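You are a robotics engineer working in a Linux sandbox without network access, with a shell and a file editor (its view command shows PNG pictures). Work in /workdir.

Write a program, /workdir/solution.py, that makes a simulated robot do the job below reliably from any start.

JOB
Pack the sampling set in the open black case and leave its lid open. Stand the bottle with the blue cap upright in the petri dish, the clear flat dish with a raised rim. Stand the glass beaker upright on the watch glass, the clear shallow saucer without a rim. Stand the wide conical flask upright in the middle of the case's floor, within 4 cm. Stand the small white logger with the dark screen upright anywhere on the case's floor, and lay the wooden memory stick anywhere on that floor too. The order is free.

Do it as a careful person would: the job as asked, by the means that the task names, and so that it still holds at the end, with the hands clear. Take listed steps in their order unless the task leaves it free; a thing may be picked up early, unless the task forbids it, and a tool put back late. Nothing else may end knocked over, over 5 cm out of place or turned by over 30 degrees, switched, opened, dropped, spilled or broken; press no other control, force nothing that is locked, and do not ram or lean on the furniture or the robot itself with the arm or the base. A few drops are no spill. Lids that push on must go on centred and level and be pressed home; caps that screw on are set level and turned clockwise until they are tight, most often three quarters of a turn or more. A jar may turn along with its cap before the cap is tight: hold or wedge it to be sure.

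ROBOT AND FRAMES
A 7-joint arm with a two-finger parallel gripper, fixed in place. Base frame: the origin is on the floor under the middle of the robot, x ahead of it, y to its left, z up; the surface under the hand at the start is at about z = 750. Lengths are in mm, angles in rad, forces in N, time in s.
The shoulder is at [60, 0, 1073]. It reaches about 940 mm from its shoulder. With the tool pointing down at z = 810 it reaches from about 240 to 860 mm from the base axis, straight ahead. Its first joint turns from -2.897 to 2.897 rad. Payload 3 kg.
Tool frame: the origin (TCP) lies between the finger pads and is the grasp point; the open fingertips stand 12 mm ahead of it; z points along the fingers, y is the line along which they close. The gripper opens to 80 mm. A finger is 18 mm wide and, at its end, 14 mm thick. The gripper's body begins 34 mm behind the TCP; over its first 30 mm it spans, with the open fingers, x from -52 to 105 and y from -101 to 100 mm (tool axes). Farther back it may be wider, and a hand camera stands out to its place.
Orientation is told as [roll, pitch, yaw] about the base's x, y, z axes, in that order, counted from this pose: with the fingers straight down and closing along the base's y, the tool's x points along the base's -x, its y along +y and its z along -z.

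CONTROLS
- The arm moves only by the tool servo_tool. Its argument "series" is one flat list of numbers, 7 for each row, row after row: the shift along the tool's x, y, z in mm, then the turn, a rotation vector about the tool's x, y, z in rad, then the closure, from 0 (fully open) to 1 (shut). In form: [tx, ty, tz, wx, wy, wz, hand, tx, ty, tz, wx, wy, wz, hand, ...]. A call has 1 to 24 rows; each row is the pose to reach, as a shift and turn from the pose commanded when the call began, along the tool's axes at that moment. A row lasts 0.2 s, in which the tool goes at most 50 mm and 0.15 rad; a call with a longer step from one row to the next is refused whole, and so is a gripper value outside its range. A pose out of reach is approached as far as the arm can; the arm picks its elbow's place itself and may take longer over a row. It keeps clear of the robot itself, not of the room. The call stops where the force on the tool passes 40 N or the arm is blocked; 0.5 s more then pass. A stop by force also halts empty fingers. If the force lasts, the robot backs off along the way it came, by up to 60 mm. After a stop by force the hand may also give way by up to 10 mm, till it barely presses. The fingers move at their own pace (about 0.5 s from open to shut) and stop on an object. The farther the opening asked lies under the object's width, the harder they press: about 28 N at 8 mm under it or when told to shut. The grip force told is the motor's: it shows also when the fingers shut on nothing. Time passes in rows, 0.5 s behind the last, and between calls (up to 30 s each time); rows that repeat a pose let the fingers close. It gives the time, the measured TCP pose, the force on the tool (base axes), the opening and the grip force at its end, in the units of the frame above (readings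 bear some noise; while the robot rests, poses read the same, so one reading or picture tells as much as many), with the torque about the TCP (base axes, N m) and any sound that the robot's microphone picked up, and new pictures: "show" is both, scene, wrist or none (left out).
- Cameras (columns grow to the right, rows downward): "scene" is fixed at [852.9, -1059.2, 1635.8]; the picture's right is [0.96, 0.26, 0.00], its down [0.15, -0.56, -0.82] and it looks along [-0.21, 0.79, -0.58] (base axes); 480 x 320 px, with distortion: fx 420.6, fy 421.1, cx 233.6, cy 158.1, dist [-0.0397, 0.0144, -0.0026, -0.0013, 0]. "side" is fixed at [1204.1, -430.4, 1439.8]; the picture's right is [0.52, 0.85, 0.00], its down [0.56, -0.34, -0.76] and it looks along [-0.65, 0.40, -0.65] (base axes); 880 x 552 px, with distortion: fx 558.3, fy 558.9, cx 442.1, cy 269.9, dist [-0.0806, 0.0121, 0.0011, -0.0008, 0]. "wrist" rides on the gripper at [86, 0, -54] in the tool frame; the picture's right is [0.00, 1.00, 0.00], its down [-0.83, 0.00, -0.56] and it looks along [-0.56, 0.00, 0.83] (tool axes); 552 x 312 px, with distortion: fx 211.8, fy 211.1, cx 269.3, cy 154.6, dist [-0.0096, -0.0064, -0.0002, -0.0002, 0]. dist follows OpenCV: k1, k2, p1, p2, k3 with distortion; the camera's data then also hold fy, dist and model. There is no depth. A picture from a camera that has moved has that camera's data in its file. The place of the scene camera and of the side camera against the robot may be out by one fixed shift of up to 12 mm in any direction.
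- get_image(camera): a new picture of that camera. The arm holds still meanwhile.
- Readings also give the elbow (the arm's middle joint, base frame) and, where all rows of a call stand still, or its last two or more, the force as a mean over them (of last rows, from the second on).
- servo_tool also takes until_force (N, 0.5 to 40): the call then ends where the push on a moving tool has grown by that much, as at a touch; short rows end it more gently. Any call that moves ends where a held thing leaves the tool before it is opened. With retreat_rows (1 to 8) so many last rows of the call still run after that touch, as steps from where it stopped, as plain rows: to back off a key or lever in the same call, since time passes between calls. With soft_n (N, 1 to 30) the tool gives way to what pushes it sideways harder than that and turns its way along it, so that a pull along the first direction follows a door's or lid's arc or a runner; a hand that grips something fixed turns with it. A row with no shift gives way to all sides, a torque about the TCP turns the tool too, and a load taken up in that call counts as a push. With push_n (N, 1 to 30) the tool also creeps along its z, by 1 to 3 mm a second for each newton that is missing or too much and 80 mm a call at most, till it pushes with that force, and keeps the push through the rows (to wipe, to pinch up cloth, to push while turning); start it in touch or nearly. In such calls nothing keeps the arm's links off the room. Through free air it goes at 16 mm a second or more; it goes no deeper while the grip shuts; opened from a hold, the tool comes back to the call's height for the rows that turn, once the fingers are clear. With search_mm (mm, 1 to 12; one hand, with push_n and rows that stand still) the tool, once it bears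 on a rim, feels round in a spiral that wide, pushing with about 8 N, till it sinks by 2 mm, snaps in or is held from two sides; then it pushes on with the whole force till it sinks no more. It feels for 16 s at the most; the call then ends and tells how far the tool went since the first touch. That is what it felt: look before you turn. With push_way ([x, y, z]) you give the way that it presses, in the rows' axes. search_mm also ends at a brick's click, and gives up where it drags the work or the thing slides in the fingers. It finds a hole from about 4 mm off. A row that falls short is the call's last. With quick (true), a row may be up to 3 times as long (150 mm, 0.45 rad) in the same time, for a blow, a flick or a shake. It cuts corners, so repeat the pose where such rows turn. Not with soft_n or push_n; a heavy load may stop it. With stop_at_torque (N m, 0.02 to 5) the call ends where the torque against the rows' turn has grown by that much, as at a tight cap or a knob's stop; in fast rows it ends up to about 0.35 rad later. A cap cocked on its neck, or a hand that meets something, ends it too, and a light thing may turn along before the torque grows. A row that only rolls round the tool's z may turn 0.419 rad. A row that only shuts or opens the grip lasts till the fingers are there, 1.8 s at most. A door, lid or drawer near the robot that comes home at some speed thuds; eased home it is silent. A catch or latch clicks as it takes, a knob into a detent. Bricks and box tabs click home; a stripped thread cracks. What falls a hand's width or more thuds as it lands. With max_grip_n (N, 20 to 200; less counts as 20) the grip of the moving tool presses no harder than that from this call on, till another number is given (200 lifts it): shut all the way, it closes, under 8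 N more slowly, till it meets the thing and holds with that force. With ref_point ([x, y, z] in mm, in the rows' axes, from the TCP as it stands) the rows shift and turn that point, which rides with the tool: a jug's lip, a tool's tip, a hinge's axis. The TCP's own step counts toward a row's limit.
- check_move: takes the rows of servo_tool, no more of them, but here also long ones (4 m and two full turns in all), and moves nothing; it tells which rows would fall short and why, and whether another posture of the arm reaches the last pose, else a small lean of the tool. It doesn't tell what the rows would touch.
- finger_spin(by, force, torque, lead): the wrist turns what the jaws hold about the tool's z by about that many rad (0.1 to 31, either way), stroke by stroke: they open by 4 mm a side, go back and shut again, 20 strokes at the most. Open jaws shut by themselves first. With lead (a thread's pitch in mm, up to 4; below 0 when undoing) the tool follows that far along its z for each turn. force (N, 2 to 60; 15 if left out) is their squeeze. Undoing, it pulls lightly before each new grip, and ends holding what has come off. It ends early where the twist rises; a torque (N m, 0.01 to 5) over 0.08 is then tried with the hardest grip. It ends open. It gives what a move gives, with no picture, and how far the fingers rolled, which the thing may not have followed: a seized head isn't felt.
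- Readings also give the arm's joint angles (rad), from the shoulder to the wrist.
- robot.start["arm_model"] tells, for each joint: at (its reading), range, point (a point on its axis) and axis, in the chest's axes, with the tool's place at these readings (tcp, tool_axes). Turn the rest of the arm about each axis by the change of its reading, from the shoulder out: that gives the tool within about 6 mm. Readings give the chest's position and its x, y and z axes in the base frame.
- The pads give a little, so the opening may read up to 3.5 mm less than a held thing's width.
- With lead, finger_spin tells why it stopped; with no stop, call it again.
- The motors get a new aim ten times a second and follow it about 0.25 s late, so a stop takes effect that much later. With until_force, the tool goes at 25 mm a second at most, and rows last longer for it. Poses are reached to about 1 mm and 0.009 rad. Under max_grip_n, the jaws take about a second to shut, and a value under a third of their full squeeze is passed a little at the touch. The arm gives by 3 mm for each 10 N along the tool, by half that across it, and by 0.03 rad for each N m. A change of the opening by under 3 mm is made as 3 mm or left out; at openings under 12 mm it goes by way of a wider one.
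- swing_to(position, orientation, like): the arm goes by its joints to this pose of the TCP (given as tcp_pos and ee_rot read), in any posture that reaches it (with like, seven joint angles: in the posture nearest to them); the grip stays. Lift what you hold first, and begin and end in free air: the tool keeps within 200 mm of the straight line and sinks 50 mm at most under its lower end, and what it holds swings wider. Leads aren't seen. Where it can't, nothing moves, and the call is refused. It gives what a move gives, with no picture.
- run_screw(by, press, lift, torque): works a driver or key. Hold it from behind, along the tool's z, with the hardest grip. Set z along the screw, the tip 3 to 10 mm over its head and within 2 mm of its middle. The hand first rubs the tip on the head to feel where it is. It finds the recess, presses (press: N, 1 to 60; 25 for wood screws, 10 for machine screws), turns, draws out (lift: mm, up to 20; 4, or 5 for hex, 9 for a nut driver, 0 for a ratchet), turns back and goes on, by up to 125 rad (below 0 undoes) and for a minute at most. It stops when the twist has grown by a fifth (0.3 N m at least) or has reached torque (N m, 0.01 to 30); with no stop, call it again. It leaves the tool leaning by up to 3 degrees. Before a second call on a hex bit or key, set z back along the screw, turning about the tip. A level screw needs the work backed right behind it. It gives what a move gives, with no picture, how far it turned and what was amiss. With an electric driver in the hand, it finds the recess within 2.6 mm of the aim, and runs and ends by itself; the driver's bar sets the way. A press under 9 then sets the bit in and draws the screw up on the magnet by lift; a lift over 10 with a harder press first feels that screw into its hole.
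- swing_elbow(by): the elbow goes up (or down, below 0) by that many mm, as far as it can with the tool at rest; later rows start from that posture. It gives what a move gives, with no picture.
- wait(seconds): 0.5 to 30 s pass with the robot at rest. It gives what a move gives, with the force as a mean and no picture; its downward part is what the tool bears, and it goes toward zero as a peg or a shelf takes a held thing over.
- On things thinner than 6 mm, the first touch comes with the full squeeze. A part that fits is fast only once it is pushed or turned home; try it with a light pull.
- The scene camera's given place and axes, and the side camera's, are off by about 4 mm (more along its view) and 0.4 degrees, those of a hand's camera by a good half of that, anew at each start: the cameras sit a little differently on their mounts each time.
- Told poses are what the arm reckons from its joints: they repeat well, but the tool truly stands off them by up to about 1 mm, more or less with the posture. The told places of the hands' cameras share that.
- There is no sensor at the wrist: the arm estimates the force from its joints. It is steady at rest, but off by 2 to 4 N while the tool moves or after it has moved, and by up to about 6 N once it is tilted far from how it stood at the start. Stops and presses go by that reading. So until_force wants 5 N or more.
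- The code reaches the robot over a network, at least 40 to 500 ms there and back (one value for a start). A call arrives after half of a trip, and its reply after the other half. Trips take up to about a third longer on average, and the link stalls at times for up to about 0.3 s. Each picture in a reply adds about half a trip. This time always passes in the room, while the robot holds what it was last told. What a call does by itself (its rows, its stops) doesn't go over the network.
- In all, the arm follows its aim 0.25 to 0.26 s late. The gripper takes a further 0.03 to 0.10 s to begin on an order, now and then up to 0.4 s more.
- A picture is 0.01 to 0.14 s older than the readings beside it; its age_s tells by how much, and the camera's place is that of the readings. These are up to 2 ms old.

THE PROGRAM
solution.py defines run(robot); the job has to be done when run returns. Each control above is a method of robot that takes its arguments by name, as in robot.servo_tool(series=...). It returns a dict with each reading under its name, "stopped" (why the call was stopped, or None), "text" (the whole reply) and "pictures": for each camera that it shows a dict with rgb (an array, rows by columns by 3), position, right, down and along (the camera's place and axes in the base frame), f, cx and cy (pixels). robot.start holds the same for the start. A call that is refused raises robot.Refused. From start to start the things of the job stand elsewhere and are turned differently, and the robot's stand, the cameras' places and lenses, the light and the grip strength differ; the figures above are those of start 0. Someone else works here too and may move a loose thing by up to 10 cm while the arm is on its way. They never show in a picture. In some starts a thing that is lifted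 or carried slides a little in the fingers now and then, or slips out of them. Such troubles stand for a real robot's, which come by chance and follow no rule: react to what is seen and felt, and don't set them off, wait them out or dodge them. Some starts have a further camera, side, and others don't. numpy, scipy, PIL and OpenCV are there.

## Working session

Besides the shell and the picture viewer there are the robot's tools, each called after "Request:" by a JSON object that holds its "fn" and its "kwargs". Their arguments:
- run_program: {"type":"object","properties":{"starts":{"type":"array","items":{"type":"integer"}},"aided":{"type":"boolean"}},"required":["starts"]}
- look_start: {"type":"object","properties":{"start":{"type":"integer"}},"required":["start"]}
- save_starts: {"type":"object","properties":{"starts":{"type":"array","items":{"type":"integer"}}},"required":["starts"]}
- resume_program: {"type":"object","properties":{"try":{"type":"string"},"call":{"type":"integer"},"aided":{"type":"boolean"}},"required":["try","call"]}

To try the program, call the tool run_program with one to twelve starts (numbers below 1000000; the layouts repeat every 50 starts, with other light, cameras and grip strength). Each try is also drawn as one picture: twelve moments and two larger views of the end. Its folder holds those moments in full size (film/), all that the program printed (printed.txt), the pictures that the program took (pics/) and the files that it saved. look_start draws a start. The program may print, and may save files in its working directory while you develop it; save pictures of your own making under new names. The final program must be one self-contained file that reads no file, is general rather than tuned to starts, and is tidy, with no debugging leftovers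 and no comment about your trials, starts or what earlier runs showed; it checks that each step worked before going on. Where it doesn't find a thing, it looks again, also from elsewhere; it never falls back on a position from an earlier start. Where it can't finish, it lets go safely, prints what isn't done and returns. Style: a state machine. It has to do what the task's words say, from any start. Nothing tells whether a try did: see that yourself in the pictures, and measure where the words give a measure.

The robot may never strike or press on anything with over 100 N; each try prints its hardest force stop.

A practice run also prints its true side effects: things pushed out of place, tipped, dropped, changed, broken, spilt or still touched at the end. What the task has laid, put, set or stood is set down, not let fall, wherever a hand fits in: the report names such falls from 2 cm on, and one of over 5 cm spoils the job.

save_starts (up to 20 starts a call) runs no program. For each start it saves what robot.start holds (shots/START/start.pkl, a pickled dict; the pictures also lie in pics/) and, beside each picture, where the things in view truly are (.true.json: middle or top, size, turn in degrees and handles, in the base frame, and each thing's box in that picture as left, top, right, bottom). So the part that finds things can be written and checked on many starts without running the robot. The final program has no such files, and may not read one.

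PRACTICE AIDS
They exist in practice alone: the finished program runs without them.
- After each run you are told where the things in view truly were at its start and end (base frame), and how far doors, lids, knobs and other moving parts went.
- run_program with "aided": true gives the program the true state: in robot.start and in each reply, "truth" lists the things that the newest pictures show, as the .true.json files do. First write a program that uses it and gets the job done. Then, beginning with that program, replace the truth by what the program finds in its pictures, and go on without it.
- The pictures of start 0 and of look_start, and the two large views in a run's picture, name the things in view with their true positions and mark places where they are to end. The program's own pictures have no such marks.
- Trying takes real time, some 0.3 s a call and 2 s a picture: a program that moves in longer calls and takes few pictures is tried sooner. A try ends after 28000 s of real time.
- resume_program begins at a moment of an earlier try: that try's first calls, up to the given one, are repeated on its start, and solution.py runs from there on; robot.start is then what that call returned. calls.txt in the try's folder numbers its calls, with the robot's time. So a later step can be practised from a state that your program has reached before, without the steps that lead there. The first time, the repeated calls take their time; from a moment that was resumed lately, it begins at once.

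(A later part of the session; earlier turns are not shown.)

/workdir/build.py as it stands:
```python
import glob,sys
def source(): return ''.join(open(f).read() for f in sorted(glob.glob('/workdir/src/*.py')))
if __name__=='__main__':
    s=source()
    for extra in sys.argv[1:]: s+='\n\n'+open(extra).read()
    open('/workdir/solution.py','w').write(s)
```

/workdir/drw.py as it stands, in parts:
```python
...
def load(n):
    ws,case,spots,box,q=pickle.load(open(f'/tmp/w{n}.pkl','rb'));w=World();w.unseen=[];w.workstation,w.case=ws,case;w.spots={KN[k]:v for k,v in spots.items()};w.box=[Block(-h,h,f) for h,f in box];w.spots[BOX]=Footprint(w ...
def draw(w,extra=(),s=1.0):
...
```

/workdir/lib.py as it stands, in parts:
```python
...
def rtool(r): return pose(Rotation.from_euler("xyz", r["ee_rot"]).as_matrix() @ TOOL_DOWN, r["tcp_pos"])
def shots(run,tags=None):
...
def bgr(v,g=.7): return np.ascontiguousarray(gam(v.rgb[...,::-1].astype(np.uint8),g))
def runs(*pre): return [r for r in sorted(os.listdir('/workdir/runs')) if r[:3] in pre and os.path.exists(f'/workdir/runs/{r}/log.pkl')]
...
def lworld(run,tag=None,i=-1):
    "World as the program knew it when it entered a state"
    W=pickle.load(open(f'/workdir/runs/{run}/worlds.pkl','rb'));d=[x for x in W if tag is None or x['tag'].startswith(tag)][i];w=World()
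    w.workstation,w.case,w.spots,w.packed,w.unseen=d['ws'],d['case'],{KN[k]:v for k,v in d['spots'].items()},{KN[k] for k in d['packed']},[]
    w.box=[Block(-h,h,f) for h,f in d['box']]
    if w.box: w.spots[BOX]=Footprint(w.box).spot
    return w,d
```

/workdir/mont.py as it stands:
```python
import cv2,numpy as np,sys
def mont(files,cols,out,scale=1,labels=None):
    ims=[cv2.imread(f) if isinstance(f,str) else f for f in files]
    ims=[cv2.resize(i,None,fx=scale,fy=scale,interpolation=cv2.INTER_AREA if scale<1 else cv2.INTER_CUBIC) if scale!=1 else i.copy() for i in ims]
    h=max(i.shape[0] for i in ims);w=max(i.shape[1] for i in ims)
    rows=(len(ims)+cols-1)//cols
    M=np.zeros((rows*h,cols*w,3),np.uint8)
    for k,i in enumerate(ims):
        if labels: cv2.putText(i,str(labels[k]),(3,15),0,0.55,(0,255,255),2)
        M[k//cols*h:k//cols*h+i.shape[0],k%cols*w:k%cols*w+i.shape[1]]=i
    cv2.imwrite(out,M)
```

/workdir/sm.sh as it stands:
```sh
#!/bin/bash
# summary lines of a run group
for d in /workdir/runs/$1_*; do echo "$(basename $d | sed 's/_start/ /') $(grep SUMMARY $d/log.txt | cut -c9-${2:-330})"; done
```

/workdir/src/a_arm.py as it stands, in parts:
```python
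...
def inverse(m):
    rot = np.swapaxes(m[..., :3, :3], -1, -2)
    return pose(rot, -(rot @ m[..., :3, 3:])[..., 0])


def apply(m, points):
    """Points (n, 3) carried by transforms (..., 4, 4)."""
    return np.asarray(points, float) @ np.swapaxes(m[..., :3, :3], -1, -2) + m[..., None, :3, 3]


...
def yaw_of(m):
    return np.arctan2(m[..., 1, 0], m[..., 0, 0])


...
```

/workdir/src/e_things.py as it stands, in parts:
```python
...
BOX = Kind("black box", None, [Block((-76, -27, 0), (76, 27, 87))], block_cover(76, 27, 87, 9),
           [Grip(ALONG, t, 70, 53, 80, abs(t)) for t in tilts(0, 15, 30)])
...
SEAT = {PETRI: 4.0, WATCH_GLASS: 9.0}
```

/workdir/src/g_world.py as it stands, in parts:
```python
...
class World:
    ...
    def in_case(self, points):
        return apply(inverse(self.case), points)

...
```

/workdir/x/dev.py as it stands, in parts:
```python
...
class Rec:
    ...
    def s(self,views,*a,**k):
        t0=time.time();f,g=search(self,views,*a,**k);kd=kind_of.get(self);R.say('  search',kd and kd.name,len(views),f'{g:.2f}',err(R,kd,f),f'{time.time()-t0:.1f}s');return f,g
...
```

```bash
cd /workdir && ./sm.sh 010 500; grep -v "^    " runs/010_start118/log.txt | cut -c1-200 | head -40; echo; grep -A24 "^inspect_case" runs/010_start117/log.txt | cut -c1-200 | head -70
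```

```text
010 102 woo log bea2 bot2 fla16 482s calls145 push_box box; moved black box lid 16 t0 @push_box box; moved small black box 13 t0 @push_box box
010 117 woo log bea243!BAD(z750,t0) bot2 fla396!BAD(z750,t0) 490s calls124 push_box box; moved watch glass 66 t0 @push_box box; moved black box lid 22 t0 @push_box box; moved small black box 20 t0 @push_box box; push_box box; moved tool case 24 tNone @push_box box; moved petri dish 22 t0 @push_box box; moved watch glass 24 t0 @push_box box; moved tool case body 24 t0 @push_box box; moved black box lid 34 t0 @push_box box; moved small black box 33 t0 @push_box box; moved tool case lid 24 tNone @p
010 118 woo log bea367!BAD(z750,t0) bot2 fla8 531s calls116 noplan beaker; noplan beaker; noplan beaker; noplan beaker; noplan beaker; noplan beaker; noplan beaker; noplan beaker; noplan beaker; noplan beaker; noplan beaker; noplan beaker; noplan beaker; noplan beaker; noplan beaker; noplan beaker; noplan beaker; noplan beaker; noplan beaker; noplan beaker; noplan beaker; noplan beaker; noplan beaker; noplan beaker; noplan beaker; noplan beaker; noplan beaker; noplan beaker; noplan beaker; nopla
010 126 woo log bea1 bot1 fla22 506s calls139 moved small black box 7 t90 @grasp box; moved watch glass 1 t0 @grasp box; moved small black box 25 t90 @grasp box; moved black box lid 25 t90 @grasp box; shift box; moved watch glass 8 t0 @shift box; moved small black box 53 t90 @shift box; moved black box lid 52 t90 @shift box; moved small black box 4 t83 @shift box; relocate box
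010 136 woo log bea3 bot2 fla24 575s calls159 push_box box; moved black box lid 24 t0 @push_box box; moved small black box 23 t0 @push_box box; refused; refused; moved lot tag 702 t90 @carry bottle
010 143 woo log bea3 bot3 fla23 568s calls146 moved lot tag 702 t7 @survey ; push_box box; moved black box lid 22 t20 @push_box box; moved small black box 20 t20 @push_box box
010 150 woo log bea2 bot1 fla28 479s calls152 moved watch glass 2 t0 @grasp box; moved small black box 24 t86 @grasp box; moved black box lid 24 t86 @grasp box; shift box; moved watch glass 5 t0 @shift box; moved small black box 39 t86 @shift box; moved black box lid 39 t85 @shift box; moved small black box 6 t86 @shift box; moved black box lid 5 t86 @shift box; moved black box lid 3 t90 @shift box; relocate box
010 151 woo log bea1 bot0 fla3 500s calls148 relocate logger; refused; noplan bottle; shift bottle; moved water bottle 81 t0 @shift bottle; moved water bottle 25 t0 @shift bottle; relocate bottle
survey 
  ws [352.2 577. ] -0.1 0.27
  case [643.  197.2] 1.5 0.38 {'name': 'tool case', 'top': [648.0, 205.0, 754.0], 'size': [270.0, 230.0], 'yaw': 1.0}
  ws [356.  578.8] 0.8 0.32
  case [646.3 200.7] 2.5 0.36 {'name': 'tool case', 'top': [648.0, 205.0, 754.0], 'size': [270.0, 230.0], 'yaw': 1.0}
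  ws [358.4 579.9] 0.5 0.39
  case [647.8 204.9] 1.6 0.46 {'name': 'tool case', 'top': [648.0, 205.0, 754.0], 'size': [270.0, 230.0], 'yaw': 1.0}
  search bottle 2 0.73 e[0.1 0.4] z0 0.3s
  search beaker 2 0.75 e[0.  1.9] z0 0.3s
  search flask 2 0.50 e[347.7 402.5] z0 0.5s
  search flask 3 0.73 e[-1.  1.] z0 1.0s
  search logger 2 0.75 e[ 0.6 -1. ] z-0 y-0 0.7s
  search wooden memory stick 2 0.87 e[-0.4  0.4] z0 y-0 0.8s
  search white memory stick 2 0.79 e[-1.2  1.3] z-0 y0 0.8s
inspect_case 
  box 0.88 [767.2 202.9 800.3] [([751.0, 204.0, 801.0], -94.0, 85), ([767.0, 203.0, 802.0], -94.0, 90)]
  search watch glass 4 0.72 e[ 1.3 -0.4] z10 0.6s
  search petri dish 4 0.66 e[-0.1 -1.4] z0 0.5s
choose box
  plan wooden memory stick w21 tilt0 n2 1s
approach stick
  confirm wooden memory stick True 0.73 shift 1.2 single e[-0.5 -0.7] z0 y-0 now e[-0.4  0.1] z0 y-0 
grasp stick
carry stick
set_down stick
check stick
  confirm wooden memory stick True 0.74 shift 0.2 single e[ 0.2 -0.4] z0 y-0 now e[ 0.2 -0.4] z0 y-0 
choose stick
  plan logger w68 tilt-42 n3 2s
approach logger
  confirm logger True 0.76 shift 0.8 single e[ 0.6 -0.2] z-0 y-1 now e[ 0.5 -0.8] z-0 y-0 
grasp logger
carry logger
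set_down logger
check logger
  confirm logger True 0.79 shift 1.2 single e[ 0.5 -0.5] z0 y-2 now e[ 0.5 -0.5] z0 y-2 
choose logger
examine beaker
  confirm beaker True 0.56 shift 0.5 single e[0.5 1.8] z0 now e[0.4 1.9] z0 spout 118
  spout True 3

inspect_case 
    11 swing 22 [652.8, 75.1, 1012.4] [0.4, -0.4, -1.8] 80.1 0.0  
    12 pic
    13 swing 26 [726.3, 150.9, 1017.8] [-0.1, 1.4, 0.4] 80.1 0.0  
    14 pic
    15 swing 28 [630.5, 234.9, 1009.7] [2.1, -0.6, -0.9] 80.1 0.0  
    16 pic
    17 swing 30 [675.5, 192.8, 1006.6] [1.4, 1.3, -1.3] 80.1 0.0  
    18 swing 33 [640.0, 190.4, 993.8] [2.5, 0.7, -0.7] 80.1 0.0  
    19 pic
  box 0.75 [688.  216.1 785.6] [([687.0, 215.0, 789.0], -87.0, 0), ([688.0, 216.0, 777.0], -87.0, 0)]
  search watch glass 4 0.88 e[0.1 1. ] z0 0.4s
  search petri dish 4 0.59 e[2.1 0.1] z0 0.5s
push_box box
    20 servo 39 [639.9, 190.4, 993.7] [2.5, 0.5, -0.8] 0.0 24.4  
    21 swing 41 [626.6, 143.2, 955.2] [-0.7, -1.0, -1.2] 0.0 25.0  
    22 swing 42 [627.0, 143.2, 845.9] [0.4, 0.3, -2.1] 0.0 25.2  
    23 servo 46 [607.0, 161.2, 786.2] [0.6, 0.5, -1.7] 0.0 25.2  
  MOVED watch glass [571. 238. 759.] [561. 173. 759.] 0
    24 servo 49 [639.1, 162.3, 786.7] [-2.7, -1.8, 2.6] 0.0 25.0  
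  MOVED black box lid [687. 215. 789.] [709. 215. 789.] 0
  MOVED small black box [688. 216. 777.] [708. 215. 777.] 0
    25 servo 51 [626.6, 143.4, 845.8] [0.6, -1.7, -0.5] 0.0 25.5  
inspect_case box
    26 servo 52 [626.6, 143.3, 845.5] [0.6, -1.6, -0.5] 80.1 0.0  
    27 swing 54 [626.2, 142.8, 955.0] [-0.8, -1.1, -1.0] 80.1 0.1  
    28 swing 55 [652.4, 76.6, 1012.8] [1.0, 0.7, -1.8] 80.1 0.0  
    29 pic
    30 swing 58 [725.8, 151.9, 1017.6] [1.3, 0.9, -1.0] 80.1 0.0  
    31 pic
    32 swing 60 [631.8, 237.5, 1009.6] [2.3, -1.1, -0.7] 80.1 0.1  
    33 pic
    34 swing 62 [677.7, 194.7, 1006.8] [-0.5, 0.7, 0.4] 80.1 0.0  
    35 swing 65 [640.3, 192.6, 993.8] [0.3, 2.4, -0.9] 80.1 0.1  
    36 pic
  box 0.80 [707.2 215.5 787. ] [([706.0, 214.0, 789.0], -86.0, 0), ([706.0, 215.0, 777.0], -86.0, 0)]
  search watch glass 4 0.94 e[-0.2  0.1] z0 0.4s
  search petri dish 4 0.62 e[2.2 0.4] z0 0.4s
push_box box
    37 servo 71 [640.4, 192.8, 993.5] [0.3, 2.7, -1.3] 0.0 25.1  
    38 swing 74 [640.9, 136.4, 955.7] [0.6, 0.1, 0.0] 0.0 25.6  
    39 swing 75 [641.1, 136.5, 845.7] [-0.6, -0.8, -1.1] 0.0 24.4  
    40 servo 78 [626.1, 158.3, 786.0] [0.0, -1.1, -0.4] 0.0 24.7  
    41 servo 82 [668.0, 161.0, 786.0] [-0.4, -1.4, -1.7] 0.0 24.2  
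  MOVED tool case [641. 150. 754.] [665. 149. 754.] None
  MOVED petri dish [575.  58. 761.] [597.  58. 761.] 0
  MOVED watch glass [561. 173. 759.] [585. 173. 759.] 0
  MOVED tool case body [641. 150. 770.] [665. 149. 770.] 0
--
inspect_case box
    43 servo 86 [640.9, 136.3, 845.7] [1.1, -0.5, 1.7] 80.1 0.0  
    44 swing 87 [639.8, 136.9, 954.9] [-0.1, -0.3, -0.3] 80.1 0.0  
    45 swing 88 [652.1, 75.1, 1012.6] [0.4, -0.3, -0.8] 80.1 0.0  
    46 pic
    47 swing 91 [725.5, 151.2, 1018.5] [-0.1, 0.2, 0.2] 80.1 0.0  
    48 pic
    49 swing 93 [631.1, 237.0, 1010.1] [0.9, -0.9, 0.2] 80.1 0.0  
    50 pic
    51 swing 95 [676.8, 193.4, 1007.1] [-0.9, 1.4, -0.3] 80.1 0.0  
    52 swing 98 [640.4, 191.9, 993.5] [0.7, 1.1, -0.6] 80.1 0.0  
    53 pic
  box 0.74 [737.3 210.3 786.6] [([735.0, 209.0, 789.0], -89.0, 0), ([735.0, 210.0, 777.0], -89.0, 0)]
  search watch glass 4 0.92 e[ 0.3 -0.1] z0 0.4s
  search petri dish 4 0.57 e[ 1.9 -0.4] z0 0.5s
choose box
  plan wooden memory stick w64 tilt12 n2 1s
approach stick
    54 swing 106 [706.2, 136.8, 1083.3] [0.4, 1.1, -0.1] 80.1 0.1  
    55 swing 108 [402.7, 613.7, 924.5] [1.2, -1.4, -2.5] 80.1 0.1  
    56 pic [413.0, 623.0, 851.0] [846.0, 856.0] -128.0 0
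```

```bash
cd /workdir && grep -h "REFUSED" runs/010_*/log.txt | cut -c1-300; grep -B6 -A10 "^relocate logger" runs/010_start151/log.txt | cut -c1-200; python - <<'E'
from drw import *
ims=[];lab=[]
for r,tag,i in (('010_start118','choose',0),('010_start117','push_box',0),('010_start117','choose',0),('010_start150','finish',0),('010_start126','finish',0),('010_start143','finish',0)):
    w,d=lworld(r,tag,i);ims.append(draw(w));lab.append(r[-3:]+tag)
    print(r,w.in_case([w.spots[k][:3] for k in SEAT]),w.in_case([w.spots[BOX][:3]]),np.degrees(w.spots[BOX][3]-yaw_of(w.case)))
mont(ims,3,'v/a.png',1,lab)
E
```

```text
REFUSED swing_to it found no way there; nothing moved
REFUSED swing_to it found no way there; nothing moved
REFUSED swing_to it found no way there; nothing moved
    55 servo 83 [655.4, 146.7, 840.6] [0.8, 1.8, 2.5] 27.3 24.3 stopped in row 3: the force on the tool changed by as much as was asked; the commanded pose now lies 
    56 servo 84 [654.9, 146.4, 840.3] [1.0, 1.5, 2.2] 60.3 0.2  
    57 servo 86 [648.9, 114.0, 896.3] [-0.3, 1.7, -0.7] 60.3 0.1  
check logger
    58 pic [655.0, 146.0, 792.0] [754.0, 830.0] -100.0 0
  confirm logger False 0.51 shift 15.9 single e[-0.2 -4.9] z0 y-1 now e[ 1.4 11. ] z0 y0 
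relocate logger
    59 swing 88 [666.5, 129.1, 962.8] [1.6, 1.7, 0.6] 60.3 0.1  
    60 swing 91 [632.8, 169.7, 972.9] [1.4, 0.4, 0.5] 60.3 0.2  
    61 pic [655.0, 146.0, 792.0] [754.0, 830.0] -100.0 0
    62 swing 93 [656.6, 119.1, 970.2] [2.2, 0.5, -0.2] 60.3 0.0  
    63 pic [655.0, 146.0, 792.0] [754.0, 830.0] -100.0 0
  search logger 2 0.65 e[ 0.3 -0.1] z0 y0 0.8s
choose logger
examine beaker
    64 swing 96 [335.0, 268.0, 1029.1] [3.4, -0.6, -2.9] 60.3 0.0  
    65 swing 97 [322.0, 264.8, 907.9] [3.3, -0.7, -0.6] 60.3 0.1  
010_start118 [[-90.38  66.71   4.  ]
 [ 95.01  66.22   4.  ]] [[107.33  -4.05   6.81]] 84.71322577595903
010_start117 [[-91.02  66.61   4.  ]
 [ 90.02  67.66   4.  ]] [[ 63.98 -48.8   -2.36]] 1.1338718567788324
010_start117 [[-90.87  66.     4.  ]
 [ 25.28  79.94   4.  ]] [[ 64.67 -76.9   -1.4 ]] 1.8208798989600574
010_start150 [[-90.39  66.54   4.  ]
 [ 95.45  71.33   4.  ]] [[56.58 -8.87  2.6 ]] 112.83371779364235
010_start126 [[-89.87  65.93   4.  ]
 [ 97.68  73.33   4.  ]] [[55.18 -0.03  5.23]] 112.04964148377367
010_start143 [[-90.53  66.94   4.  ]
 [ 91.36  68.44   4.  ]] [[103.96 -39.68  22.14]] 0.5418213838712754
```

View /workdir/v/a.png

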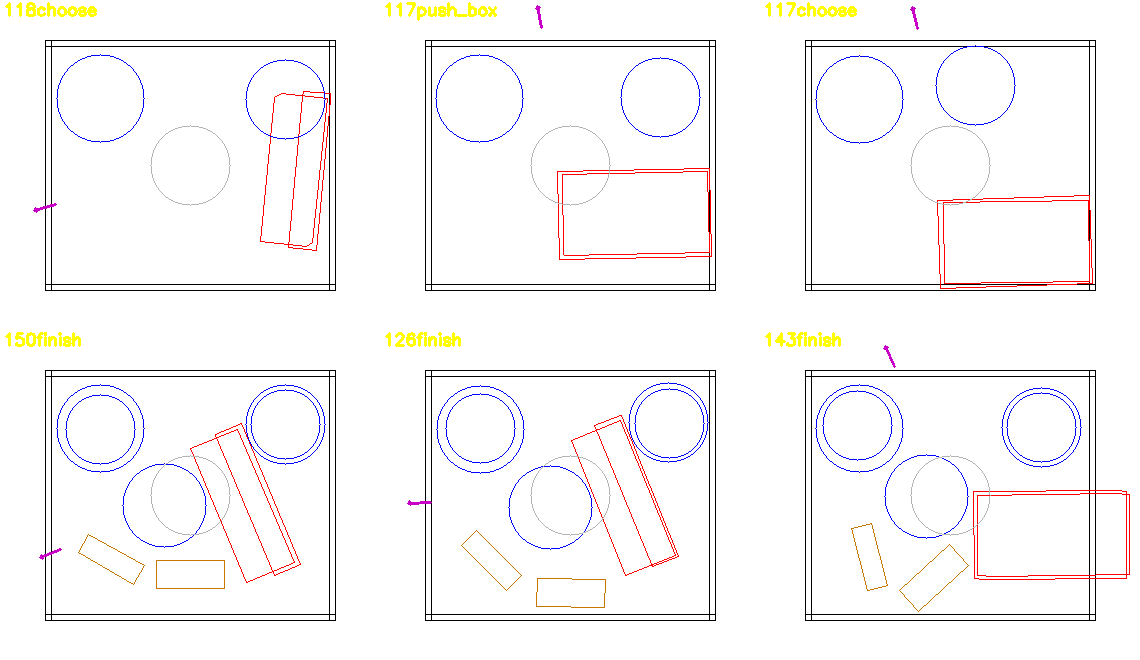

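```bash
cd /workdir && grep -B22 -A1 "^check logger" runs/010_start151/log.txt | cut -c1-220; python - <<'E'
from lib import *
log=pickle.load(open('runs/010_start151/log.pkl','rb'))
for i in range(44,58):
    n,k,r,t=log[i];tr=[x for x in r.get('truth',[]) if x['name']=='room logger']
    print(i,n,t,r.get('tcp_pos'),r.get('ee_rot'),tr and (tr[0]['centre'],tr[0]['yaw'],tr[0]['tilt']))
print(log[55][2]['text'])
S=[s for s in shots('010_start151') if 44<=s['n']<=58]
from mont import mont
mont([bgr(s['view']) for s in S],2,'v/a.png',1,[str(s['n']) for s in S])
E
```

```text
    40 swing 62 [675.8, 188.2, 960.3] [1.6, -2.2, -1.9] 60.3 0.1  
    41 swing 65 [598.5, 601.6, 1097.3] [2.0, 1.4, -1.5] 60.3 0.1  
    42 swing 66 [610.5, 606.8, 961.1] [1.9, 0.6, -0.4] 60.3 0.0  
    43 pic [653.0, 617.0, 884.0] [846.0, 922.0] -167.0 0
  confirm logger True 0.65 shift 0.2 single e[-0.1 -1.1] z0 y-1 now e[-0.1 -1. ] z0 y-1 
grasp logger
    44 servo 67 [626.8, 610.8, 930.8] [2.3, 0.6, -0.5] 60.3 0.1  
    45 servo 69 [641.3, 613.8, 904.0] [1.0, -0.4, 0.1] 60.3 0.0  
    46 servo 70 [641.3, 613.9, 904.1] [1.1, -0.5, -0.1] 27.8 24.5  
    47 servo 72 [641.4, 614.0, 929.8] [2.6, 0.1, -2.2] 27.6 24.5  
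carry logger
    48 swing 73 [641.4, 613.6, 989.5] [2.4, 0.5, -2.6] 27.6 24.9  
    49 swing 75 [654.7, 512.6, 985.9] [1.5, 2.6, -0.9] 27.6 24.6  
    50 swing 78 [654.0, 145.8, 993.8] [0.8, 2.6, -0.7] 27.2 24.1  
    51 swing 80 [654.7, 145.7, 884.0] [0.3, -0.1, 1.5] 27.2 24.2  
    52 pic [654.0, 145.0, 831.0] [793.0, 870.0] -100.0 1
set_down logger
    53 servo 82 [656.0, 145.8, 841.0] [-3.9, 3.9, 24.8] 27.3 24.0  
    54 pic [656.0, 145.0, 792.0] [754.0, 830.0] -100.0 1
    55 servo 83 [655.4, 146.7, 840.6] [0.8, 1.8, 2.5] 27.3 24.3 stopped in row 3: the force on the tool changed by as much as was asked; the commanded pose now lies 
    56 servo 84 [654.9, 146.4, 840.3] [1.0, 1.5, 2.2] 60.3 0.2  
    57 servo 86 [648.9, 114.0, 896.3] [-0.3, 1.7, -0.7] 60.3 0.1  
check logger
    58 pic [655.0, 146.0, 792.0] [754.0, 830.0] -100.0 0
44 servo_tool grasp logger [626.8, 610.8, 930.8] [0.001, -0.523, 0.213] ([653.0, 617.0, 884.0], -167.0, 0)
45 servo_tool grasp logger [641.3, 613.8, 904.0] [0.0, -0.522, 0.215] ([653.0, 617.0, 884.0], -167.0, 0)
46 servo_tool grasp logger [641.3, 613.9, 904.1] [0.002, -0.524, 0.213] ([653.0, 617.0, 884.0], -168.0, 0)
47 servo_tool grasp logger [641.4, 614.0, 929.8] [0.002, -0.524, 0.215] ([640.0, 614.0, 884.0], -168.0, 0)
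48 swing_to carry logger [641.4, 613.6, 989.5] [0.002, -0.524, 0.213] ([640.0, 614.0, 944.0], -168.0, 0)
49 swing_to carry logger [654.7, 512.6, 985.9] [0.0, -0.527, 0.695] ([654.0, 513.0, 940.0], -140.0, 0)
50 swing_to carry logger [654.0, 145.8, 993.8] [0.002, -0.529, 1.396] ([654.0, 145.0, 942.0], -100.0, 0)
51 swing_to carry logger [654.7, 145.7, 884.0] [0.0, -0.526, 1.4] ([654.0, 145.0, 831.0], -100.0, 1)
52 get_image carry logger None None ([654.0, 145.0, 831.0], -100.0, 1)
53 servo_tool set_down logger [656.0, 145.8, 841.0] [-0.006, -0.531, 1.402] ([656.0, 145.0, 792.0], -100.0, 1)
54 get_image set_down logger None None ([656.0, 145.0, 792.0], -100.0, 1)
55 servo_tool set_down logger [655.4, 146.7, 840.6] [-0.002, -0.524, 1.399] ([655.0, 146.0, 792.0], -100.0, 0)
56 servo_tool set_down logger [654.9, 146.4, 840.3] [-0.002, -0.525, 1.4] ([655.0, 146.0, 792.0], -100.0, 0)
57 servo_tool set_down logger [648.9, 114.0, 896.3] [-0.002, -0.525, 1.4] ([655.0, 146.0, 792.0], -100.0, 0)
time: 82.7
tcp_pos: [655.4, 146.7, 840.6]
ee_rot: [-0.002, -0.524, 1.399]
force: [0.8, 1.8, 2.5]
wrist_torque: [-0.23, 0.02, 0.16]
opening: 27.3
finger_force: 24.3
joint angles: [0.155, 0.511, 0.023, 2.03, 0.92, 0.618, -1.998]
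elbow: [284.0, 36.9, 1308.0]
joints allow a turn about the tool's z of: [4.189, -2.967]
chest position: [0.0, 0.1, 1072.9]
chest axes: [[1.0, 0.0, 0.0], [0.0, 1.0, 0.0], [0.0, 0.0, 1.0]]
stopped in row 3: the force on the tool changed by as much as was asked; the commanded pose now lies on the row's line, as far along as the tool got
```

View /workdir/v/a.png

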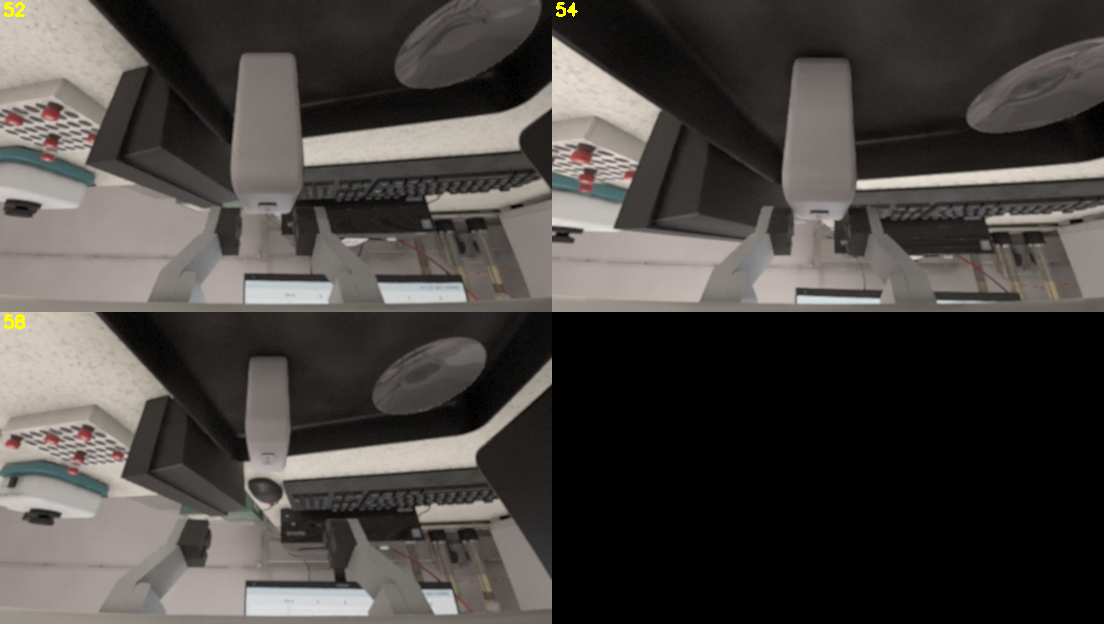

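```bash
cd /workdir && cat > drift.py <<'E'
from lib import *
N=('water bottle','lab beaker','conical flask','room logger','wooden memory stick')
def drift(run):
    log=pickle.load(open(f'runs/{run}/log.pkl','rb'));cur=None;out=[]
    for i,(n,k,r,t) in enumerate(log):
        if 'time' not in r: continue
        tool=rtool(r);hold=r['finger_force']>10 and r['opening']>10
        T={x['name']:x for x in r.get('truth',[]) if x['name'] in N}
        if hold and cur is None and T:
            x=min(T.values(),key=lambda x:np.linalg.norm(np.array(x['centre'])-tool[:3,3]))
            if np.linalg.norm(np.array(x['centre'])-tool[:3,3])<90: cur=[x['name'],apply(inverse(tool),[x['centre']])[0],[]]
        elif hold and cur and cur[0] in T:
            d=apply(inverse(tool),[T[cur[0]]['centre']])[0]-cur[1];cur[2].append((i,n[:2],d.round().astype(int).tolist(),T[cur[0]]['tilt']))
        elif not hold and cur:
            if cur[2] and (max(np.abs(x[2]).max() for x in cur[2])>3 or r['opening']<10): out.append(f'{run} {cur[0]} {cur[2]} end {r["opening"]}')
            cur=None
    return out
if __name__=='__main__':
    for run in runs(*sys.argv[1:]):
        for o in drift(run): print(o[:420])
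E
python drift.py 005 006 007 008 009 010; cat src/d_find.py; sed -n '/^class Match/,$p' src/c_view.py
```

```text
007_start68 wooden memory stick [(23, 'se', [0, 0, 0], 0), (25, 'sw', [0, 0, 2], 1), (26, 'sw', [-2, 1, 4], 4), (27, 'sw', [-2, 1, 4], 4), (29, 'se', [-2, 1, 4], 4), (31, 'se', [-2, 1, 4], 4)] end 39.8
010_start151 room logger [(47, 'se', [25, 0, 16], 0), (48, 'sw', [24, 0, 15], 0), (49, 'sw', [24, 0, 16], 0), (50, 'sw', [27, -1, 21], 0), (51, 'sw', [28, 0, 22], 1), (53, 'se', [26, 0, 18], 1), (55, 'se', [25, 0, 18], 0)] end 60.3


# ---------------------------------------------------------------- finding the workstation and the case

def rectangle(x0, y0, x1, y1, z, count=8):
    corners = [(x0, y0, z), (x1, y0, z), (x1, y1, z), (x0, y1, z), (x0, y0, z)]
    return np.vstack([segment(a, b, count + 1)[:-1] for a, b in zip(corners, corners[1:])])


def lid_points(xs, lengths):
    points = apply(HINGE, grid(xs, -np.array(lengths), [-9]))
    points[:, 2] = np.round(points[:, 2])
    return points


WORKSTATION_PATTERN = [
    (np.vstack([rectangle(-138, -195, 286, -44, 20), segment((-100, -119, 20), (250, -119, 20), 8)]), 1.0),
    (grid([15, 90, 170, 250, 323], [15, 70, 130], [90]), 0.7),
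    (np.vstack([segment((-175, -200, 0), (-175, 100, 0), 8), segment((-160, -230, 0), (150, -225, 0), 8),
                segment((-160, 5, 0), (-40, 5, 0), 4)]), -1.0),
    (grid([-290, -230], [-230, -120, 0, 120], [0]), -0.5),
]
CASE_PATTERN = [
    (np.vstack([rectangle(-133, -113, 133, 113, 20), grid([-60, 60], [-50, 30], [20])]), 1.0),
    (lid_points([-130, -60, 60, 130], [60, 150, 235]), 0.8),
    (np.vstack([segment((-170, 100, 20), (-170, -130, 20), 8), segment((-150, -150, 20), (150, -150, 20), 9),
                segment((170, 100, 20), (170, -130, 20), 8)]), -1.0),
    (np.vstack([lid_points([-170, 170], [60, 150, 235]), lid_points([-120, -60, 0, 60, 120], [280])]), -0.4),
]


WORKSTATION_HULLS = [grid([0, 336], [-2, 293], [4, COMPUTER_TOP]),
                     apply(KEYBOARD.frame, np.vstack([grid([-223, 223], [-87], [-8, -3]), grid([-223, 223], [87], [-8, 6])]))]
CASE_HULLS = [rounded(144, 124.5, 12.5, 10, 39), apply(HINGE, rounded(144, 124.5, 12.5, -17, -3) - (0, 125, 0))]


def dark_outline(hulls, blocks, others=()):
    """A matcher for the outlines of dark bodies, which fill the blocks, against the light bench."""
    def matcher(view, frame, reach):
        return [Match(view, outline(apply(frame, hull), view.eye, 80), view.grey, step_up(0.3), reach,
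                      placed(blocks[:k] + blocks[k + 1:], frame) + list(others)) for k, hull in enumerate(hulls)]
    return matcher


def best_dark_fit(views, guesses, matcher):
    """Of the scored guesses, the one that fits best: its frame and its share of agreeing edges."""
    fits = [(score, *fit(frame, views, matcher, LEVEL, (10, 6, 4))) for score, frame in guesses]
    return max(fits, key=lambda f: 0.5 * f[0] + f[2])[1:]


def find_workstation(views):
    chart = Chart((450, 0), 950, 12)

    def faces_robot(yaw):
        robot = -chart.xy @ turn(2, yaw)[:2, :2]
        return (robot[..., 1] < -350) & (np.linalg.norm(robot, axis=-1) < 1000)

    guesses = search_pattern(views, WORKSTATION_PATTERN, chart, faces_robot)
    return best_dark_fit(views, guesses, dark_outline(WORKSTATION_HULLS, [COMPUTER, KEYBOARD]))


def find_case(views, workstation):
    chart = Chart((450, 0), 900, 10)
    cells = chart.points(BENCH_Z + 10)
    room = np.min([s.distance(cells) for s in placed([KEYBOARD, COMPUTER, ANALYSER], workstation)], 0)
    allowed = (room > 110) & (np.abs(np.hypot(cells[..., 0], cells[..., 1]) - 650) < 300)
    guesses = search_pattern(views, CASE_PATTERN, chart, lambda yaw: allowed)
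    return best_dark_fit(views, guesses, dark_outline(CASE_HULLS, [CASE_BODY, LID]))
class Match:
    """For points on a model's edges, the pixels across each edge at which the picture shows it."""

    def __init__(self, view, edges, image, response, reach, solids=()):
        points, along, out = edges
        seen = view.sees(points + 0.5 * out, solids)
        points, along, out = points[seen], along[seen], out[seen]
        pixels = view.project(points)
        tangent = view.project(points + along) - pixels
        tangent /= np.linalg.norm(tangent, axis=1, keepdims=True) + 1e-9
        normal = tangent[:, ::-1] * (1, -1)
        normal *= np.where(((view.project(points + out) - pixels) * normal).sum(1) < 0, -1, 1)[:, None]
        steps = np.arange(-2 * reach - 6, 2 * reach + 7) / 2
        across = pixels[:, None] + steps[:, None] * normal[:, None]
        profile = np.mean([view.read(image, across + k * tangent[:, None]) for k in (-1.5, 0, 1.5)], 0)
        strength = response(profile) * (view.read(view.free, across) > 0.99)
        strength = (strength * (1 - 0.4 * (steps / reach) ** 2))[:, 5:-5]
        rows, best = np.arange(len(points)), np.argmax(strength[:, 1:-1], 1) + 1
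        left, top, right = (strength[rows, best + k] for k in (-1, 0, 1))
        shift = steps[5:-5][best] + 0.25 * np.clip((left - right) / np.minimum(left - 2 * top + right, -1e-6), -1, 1)
        self.view, self.points, self.normal = view, points, normal
        self.target = pixels + shift[:, None] * normal
        self.weight = np.clip(top, 0, 1) * (top >= np.maximum(left, right))

    def misses(self, change=np.eye(4)):
        """Pixels by which the points, once moved by the change, lie off what was seen."""
        return ((self.view.project(apply(change, self.points)) - self.target) * self.normal).sum(1)


def slid(profile, k):
    return np.roll(profile, -k, 1)


def step_up(scale):
    """Response to an edge where the image rises on the way out of the model."""
    return lambda p: (slid(p, 2) + slid(p, 3) - slid(p, -2) - slid(p, -3)) / (2 * scale)


def step_down(scale):
    return step_up(-scale)


def any_step(scale):
    return lambda p: np.abs(step_up(scale)(p))


def ridge(inner, middle, outer):
    """By how much the middle is darker or lighter than both its sides."""
    return np.maximum(np.minimum(inner, outer) - middle, middle - np.maximum(inner, outer))


def line(scale):
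    """Response to a thin line."""
    return lambda p: ridge(slid(p, -5), (slid(p, -1) + p + slid(p, 1)) / 3, slid(p, 5)) / scale


def robust_step(misses, weight, spreads, soft):
    """The parameter step that makes misses(step) small, with outliers played down."""
    spreads = np.asarray(spreads, float)
    base = misses(np.zeros(len(spreads)))
    jac = np.column_stack([(misses(1e-3 * row) - base) / 1e-3 for row in np.diag(spreads)])
    step = np.zeros(len(spreads))
    for k in range(6):
        w = weight / (1 + ((base + jac @ step) / (soft * (3 if k < 2 else 1))) ** 2)
        step = -np.linalg.solve(jac.T @ (jac * w[:, None]) + np.eye(len(step)), jac.T @ (w * base))
    return step * spreads


def nudge(frame, step):
    """The change that shifts a frame by step[:3] and turns it by step[3:], along and about its own axes."""
    return frame @ pose(from_rotvec(step[3:]), step[:3]) @ np.linalg.inv(frame)


LEVEL = (20, 20, 0, 0, 0, 0.2)
SLIDE = (20, 20, 0, 0, 0, 0)


def fit(frame, views, matcher, freedom, reaches):
    """Fit a model's frame to the views; also the share of its seen edge points that then agree."""
    free = np.flatnonzero(freedom)
    for reach in reaches:
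        matches = [m for view in views for m in matcher(view, frame, reach)]
        weight = np.concatenate([m.weight for m in matches] + [[]])
        if weight.sum() < 3:
            return frame, 0.0

        def change(step):
            return nudge(frame, np.bincount(free, step, 6))

        def misses(step):
            return np.concatenate([m.misses(change(step)) for m in matches])

        step = robust_step(misses, weight, np.array(freedom)[free], max(0.6, reach / 5))
        agreed = (weight * (np.abs(misses(step)) < 1.2)).sum() / (len(weight) + 10)
        frame = change(step) @ frame
    return frame, float(agreed)


PAD_CORNER = (10.0, 8.73, -5.4)


def camera_mount(picture, joints, tool, opening):
    """The hand camera's pose in the tool frame, set right by the edges of the dark finger pads."""
    view = View(picture, joints, opening, told_frame(picture))
    view.free[:] = 1
    x, y, z = PAD_CORNER
    run = np.linspace(2.5, 14, 7)
    rows = np.array([row for side in (1, -1) for d in run for row in (
        (x, side * (opening / 2 + y), z + d, 0, 0, 1, 0, side, 0),
        (x - d, side * (opening / 2 + y), z, 1, 0, 0, 0, side, 0))])
    edges = apply(tool, rows[:, :3]), rows[:, 3:6] @ tool[:3, :3].T, rows[:, 6:] @ tool[:3, :3].T
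    for reach in (14, 8, 4, 3):
        match = Match(view, edges, view.grey, step_up(0.2), reach)
        step = robust_step(lambda s: match.misses(inverse(nudge(view.frame, s))),
                           match.weight, (2, 2, 3, 0.004, 0.004, 0.004), max(0.5, reach / 6))
        view.frame = nudge(view.frame, step) @ view.frame
    return inverse(tool) @ view.frame
```

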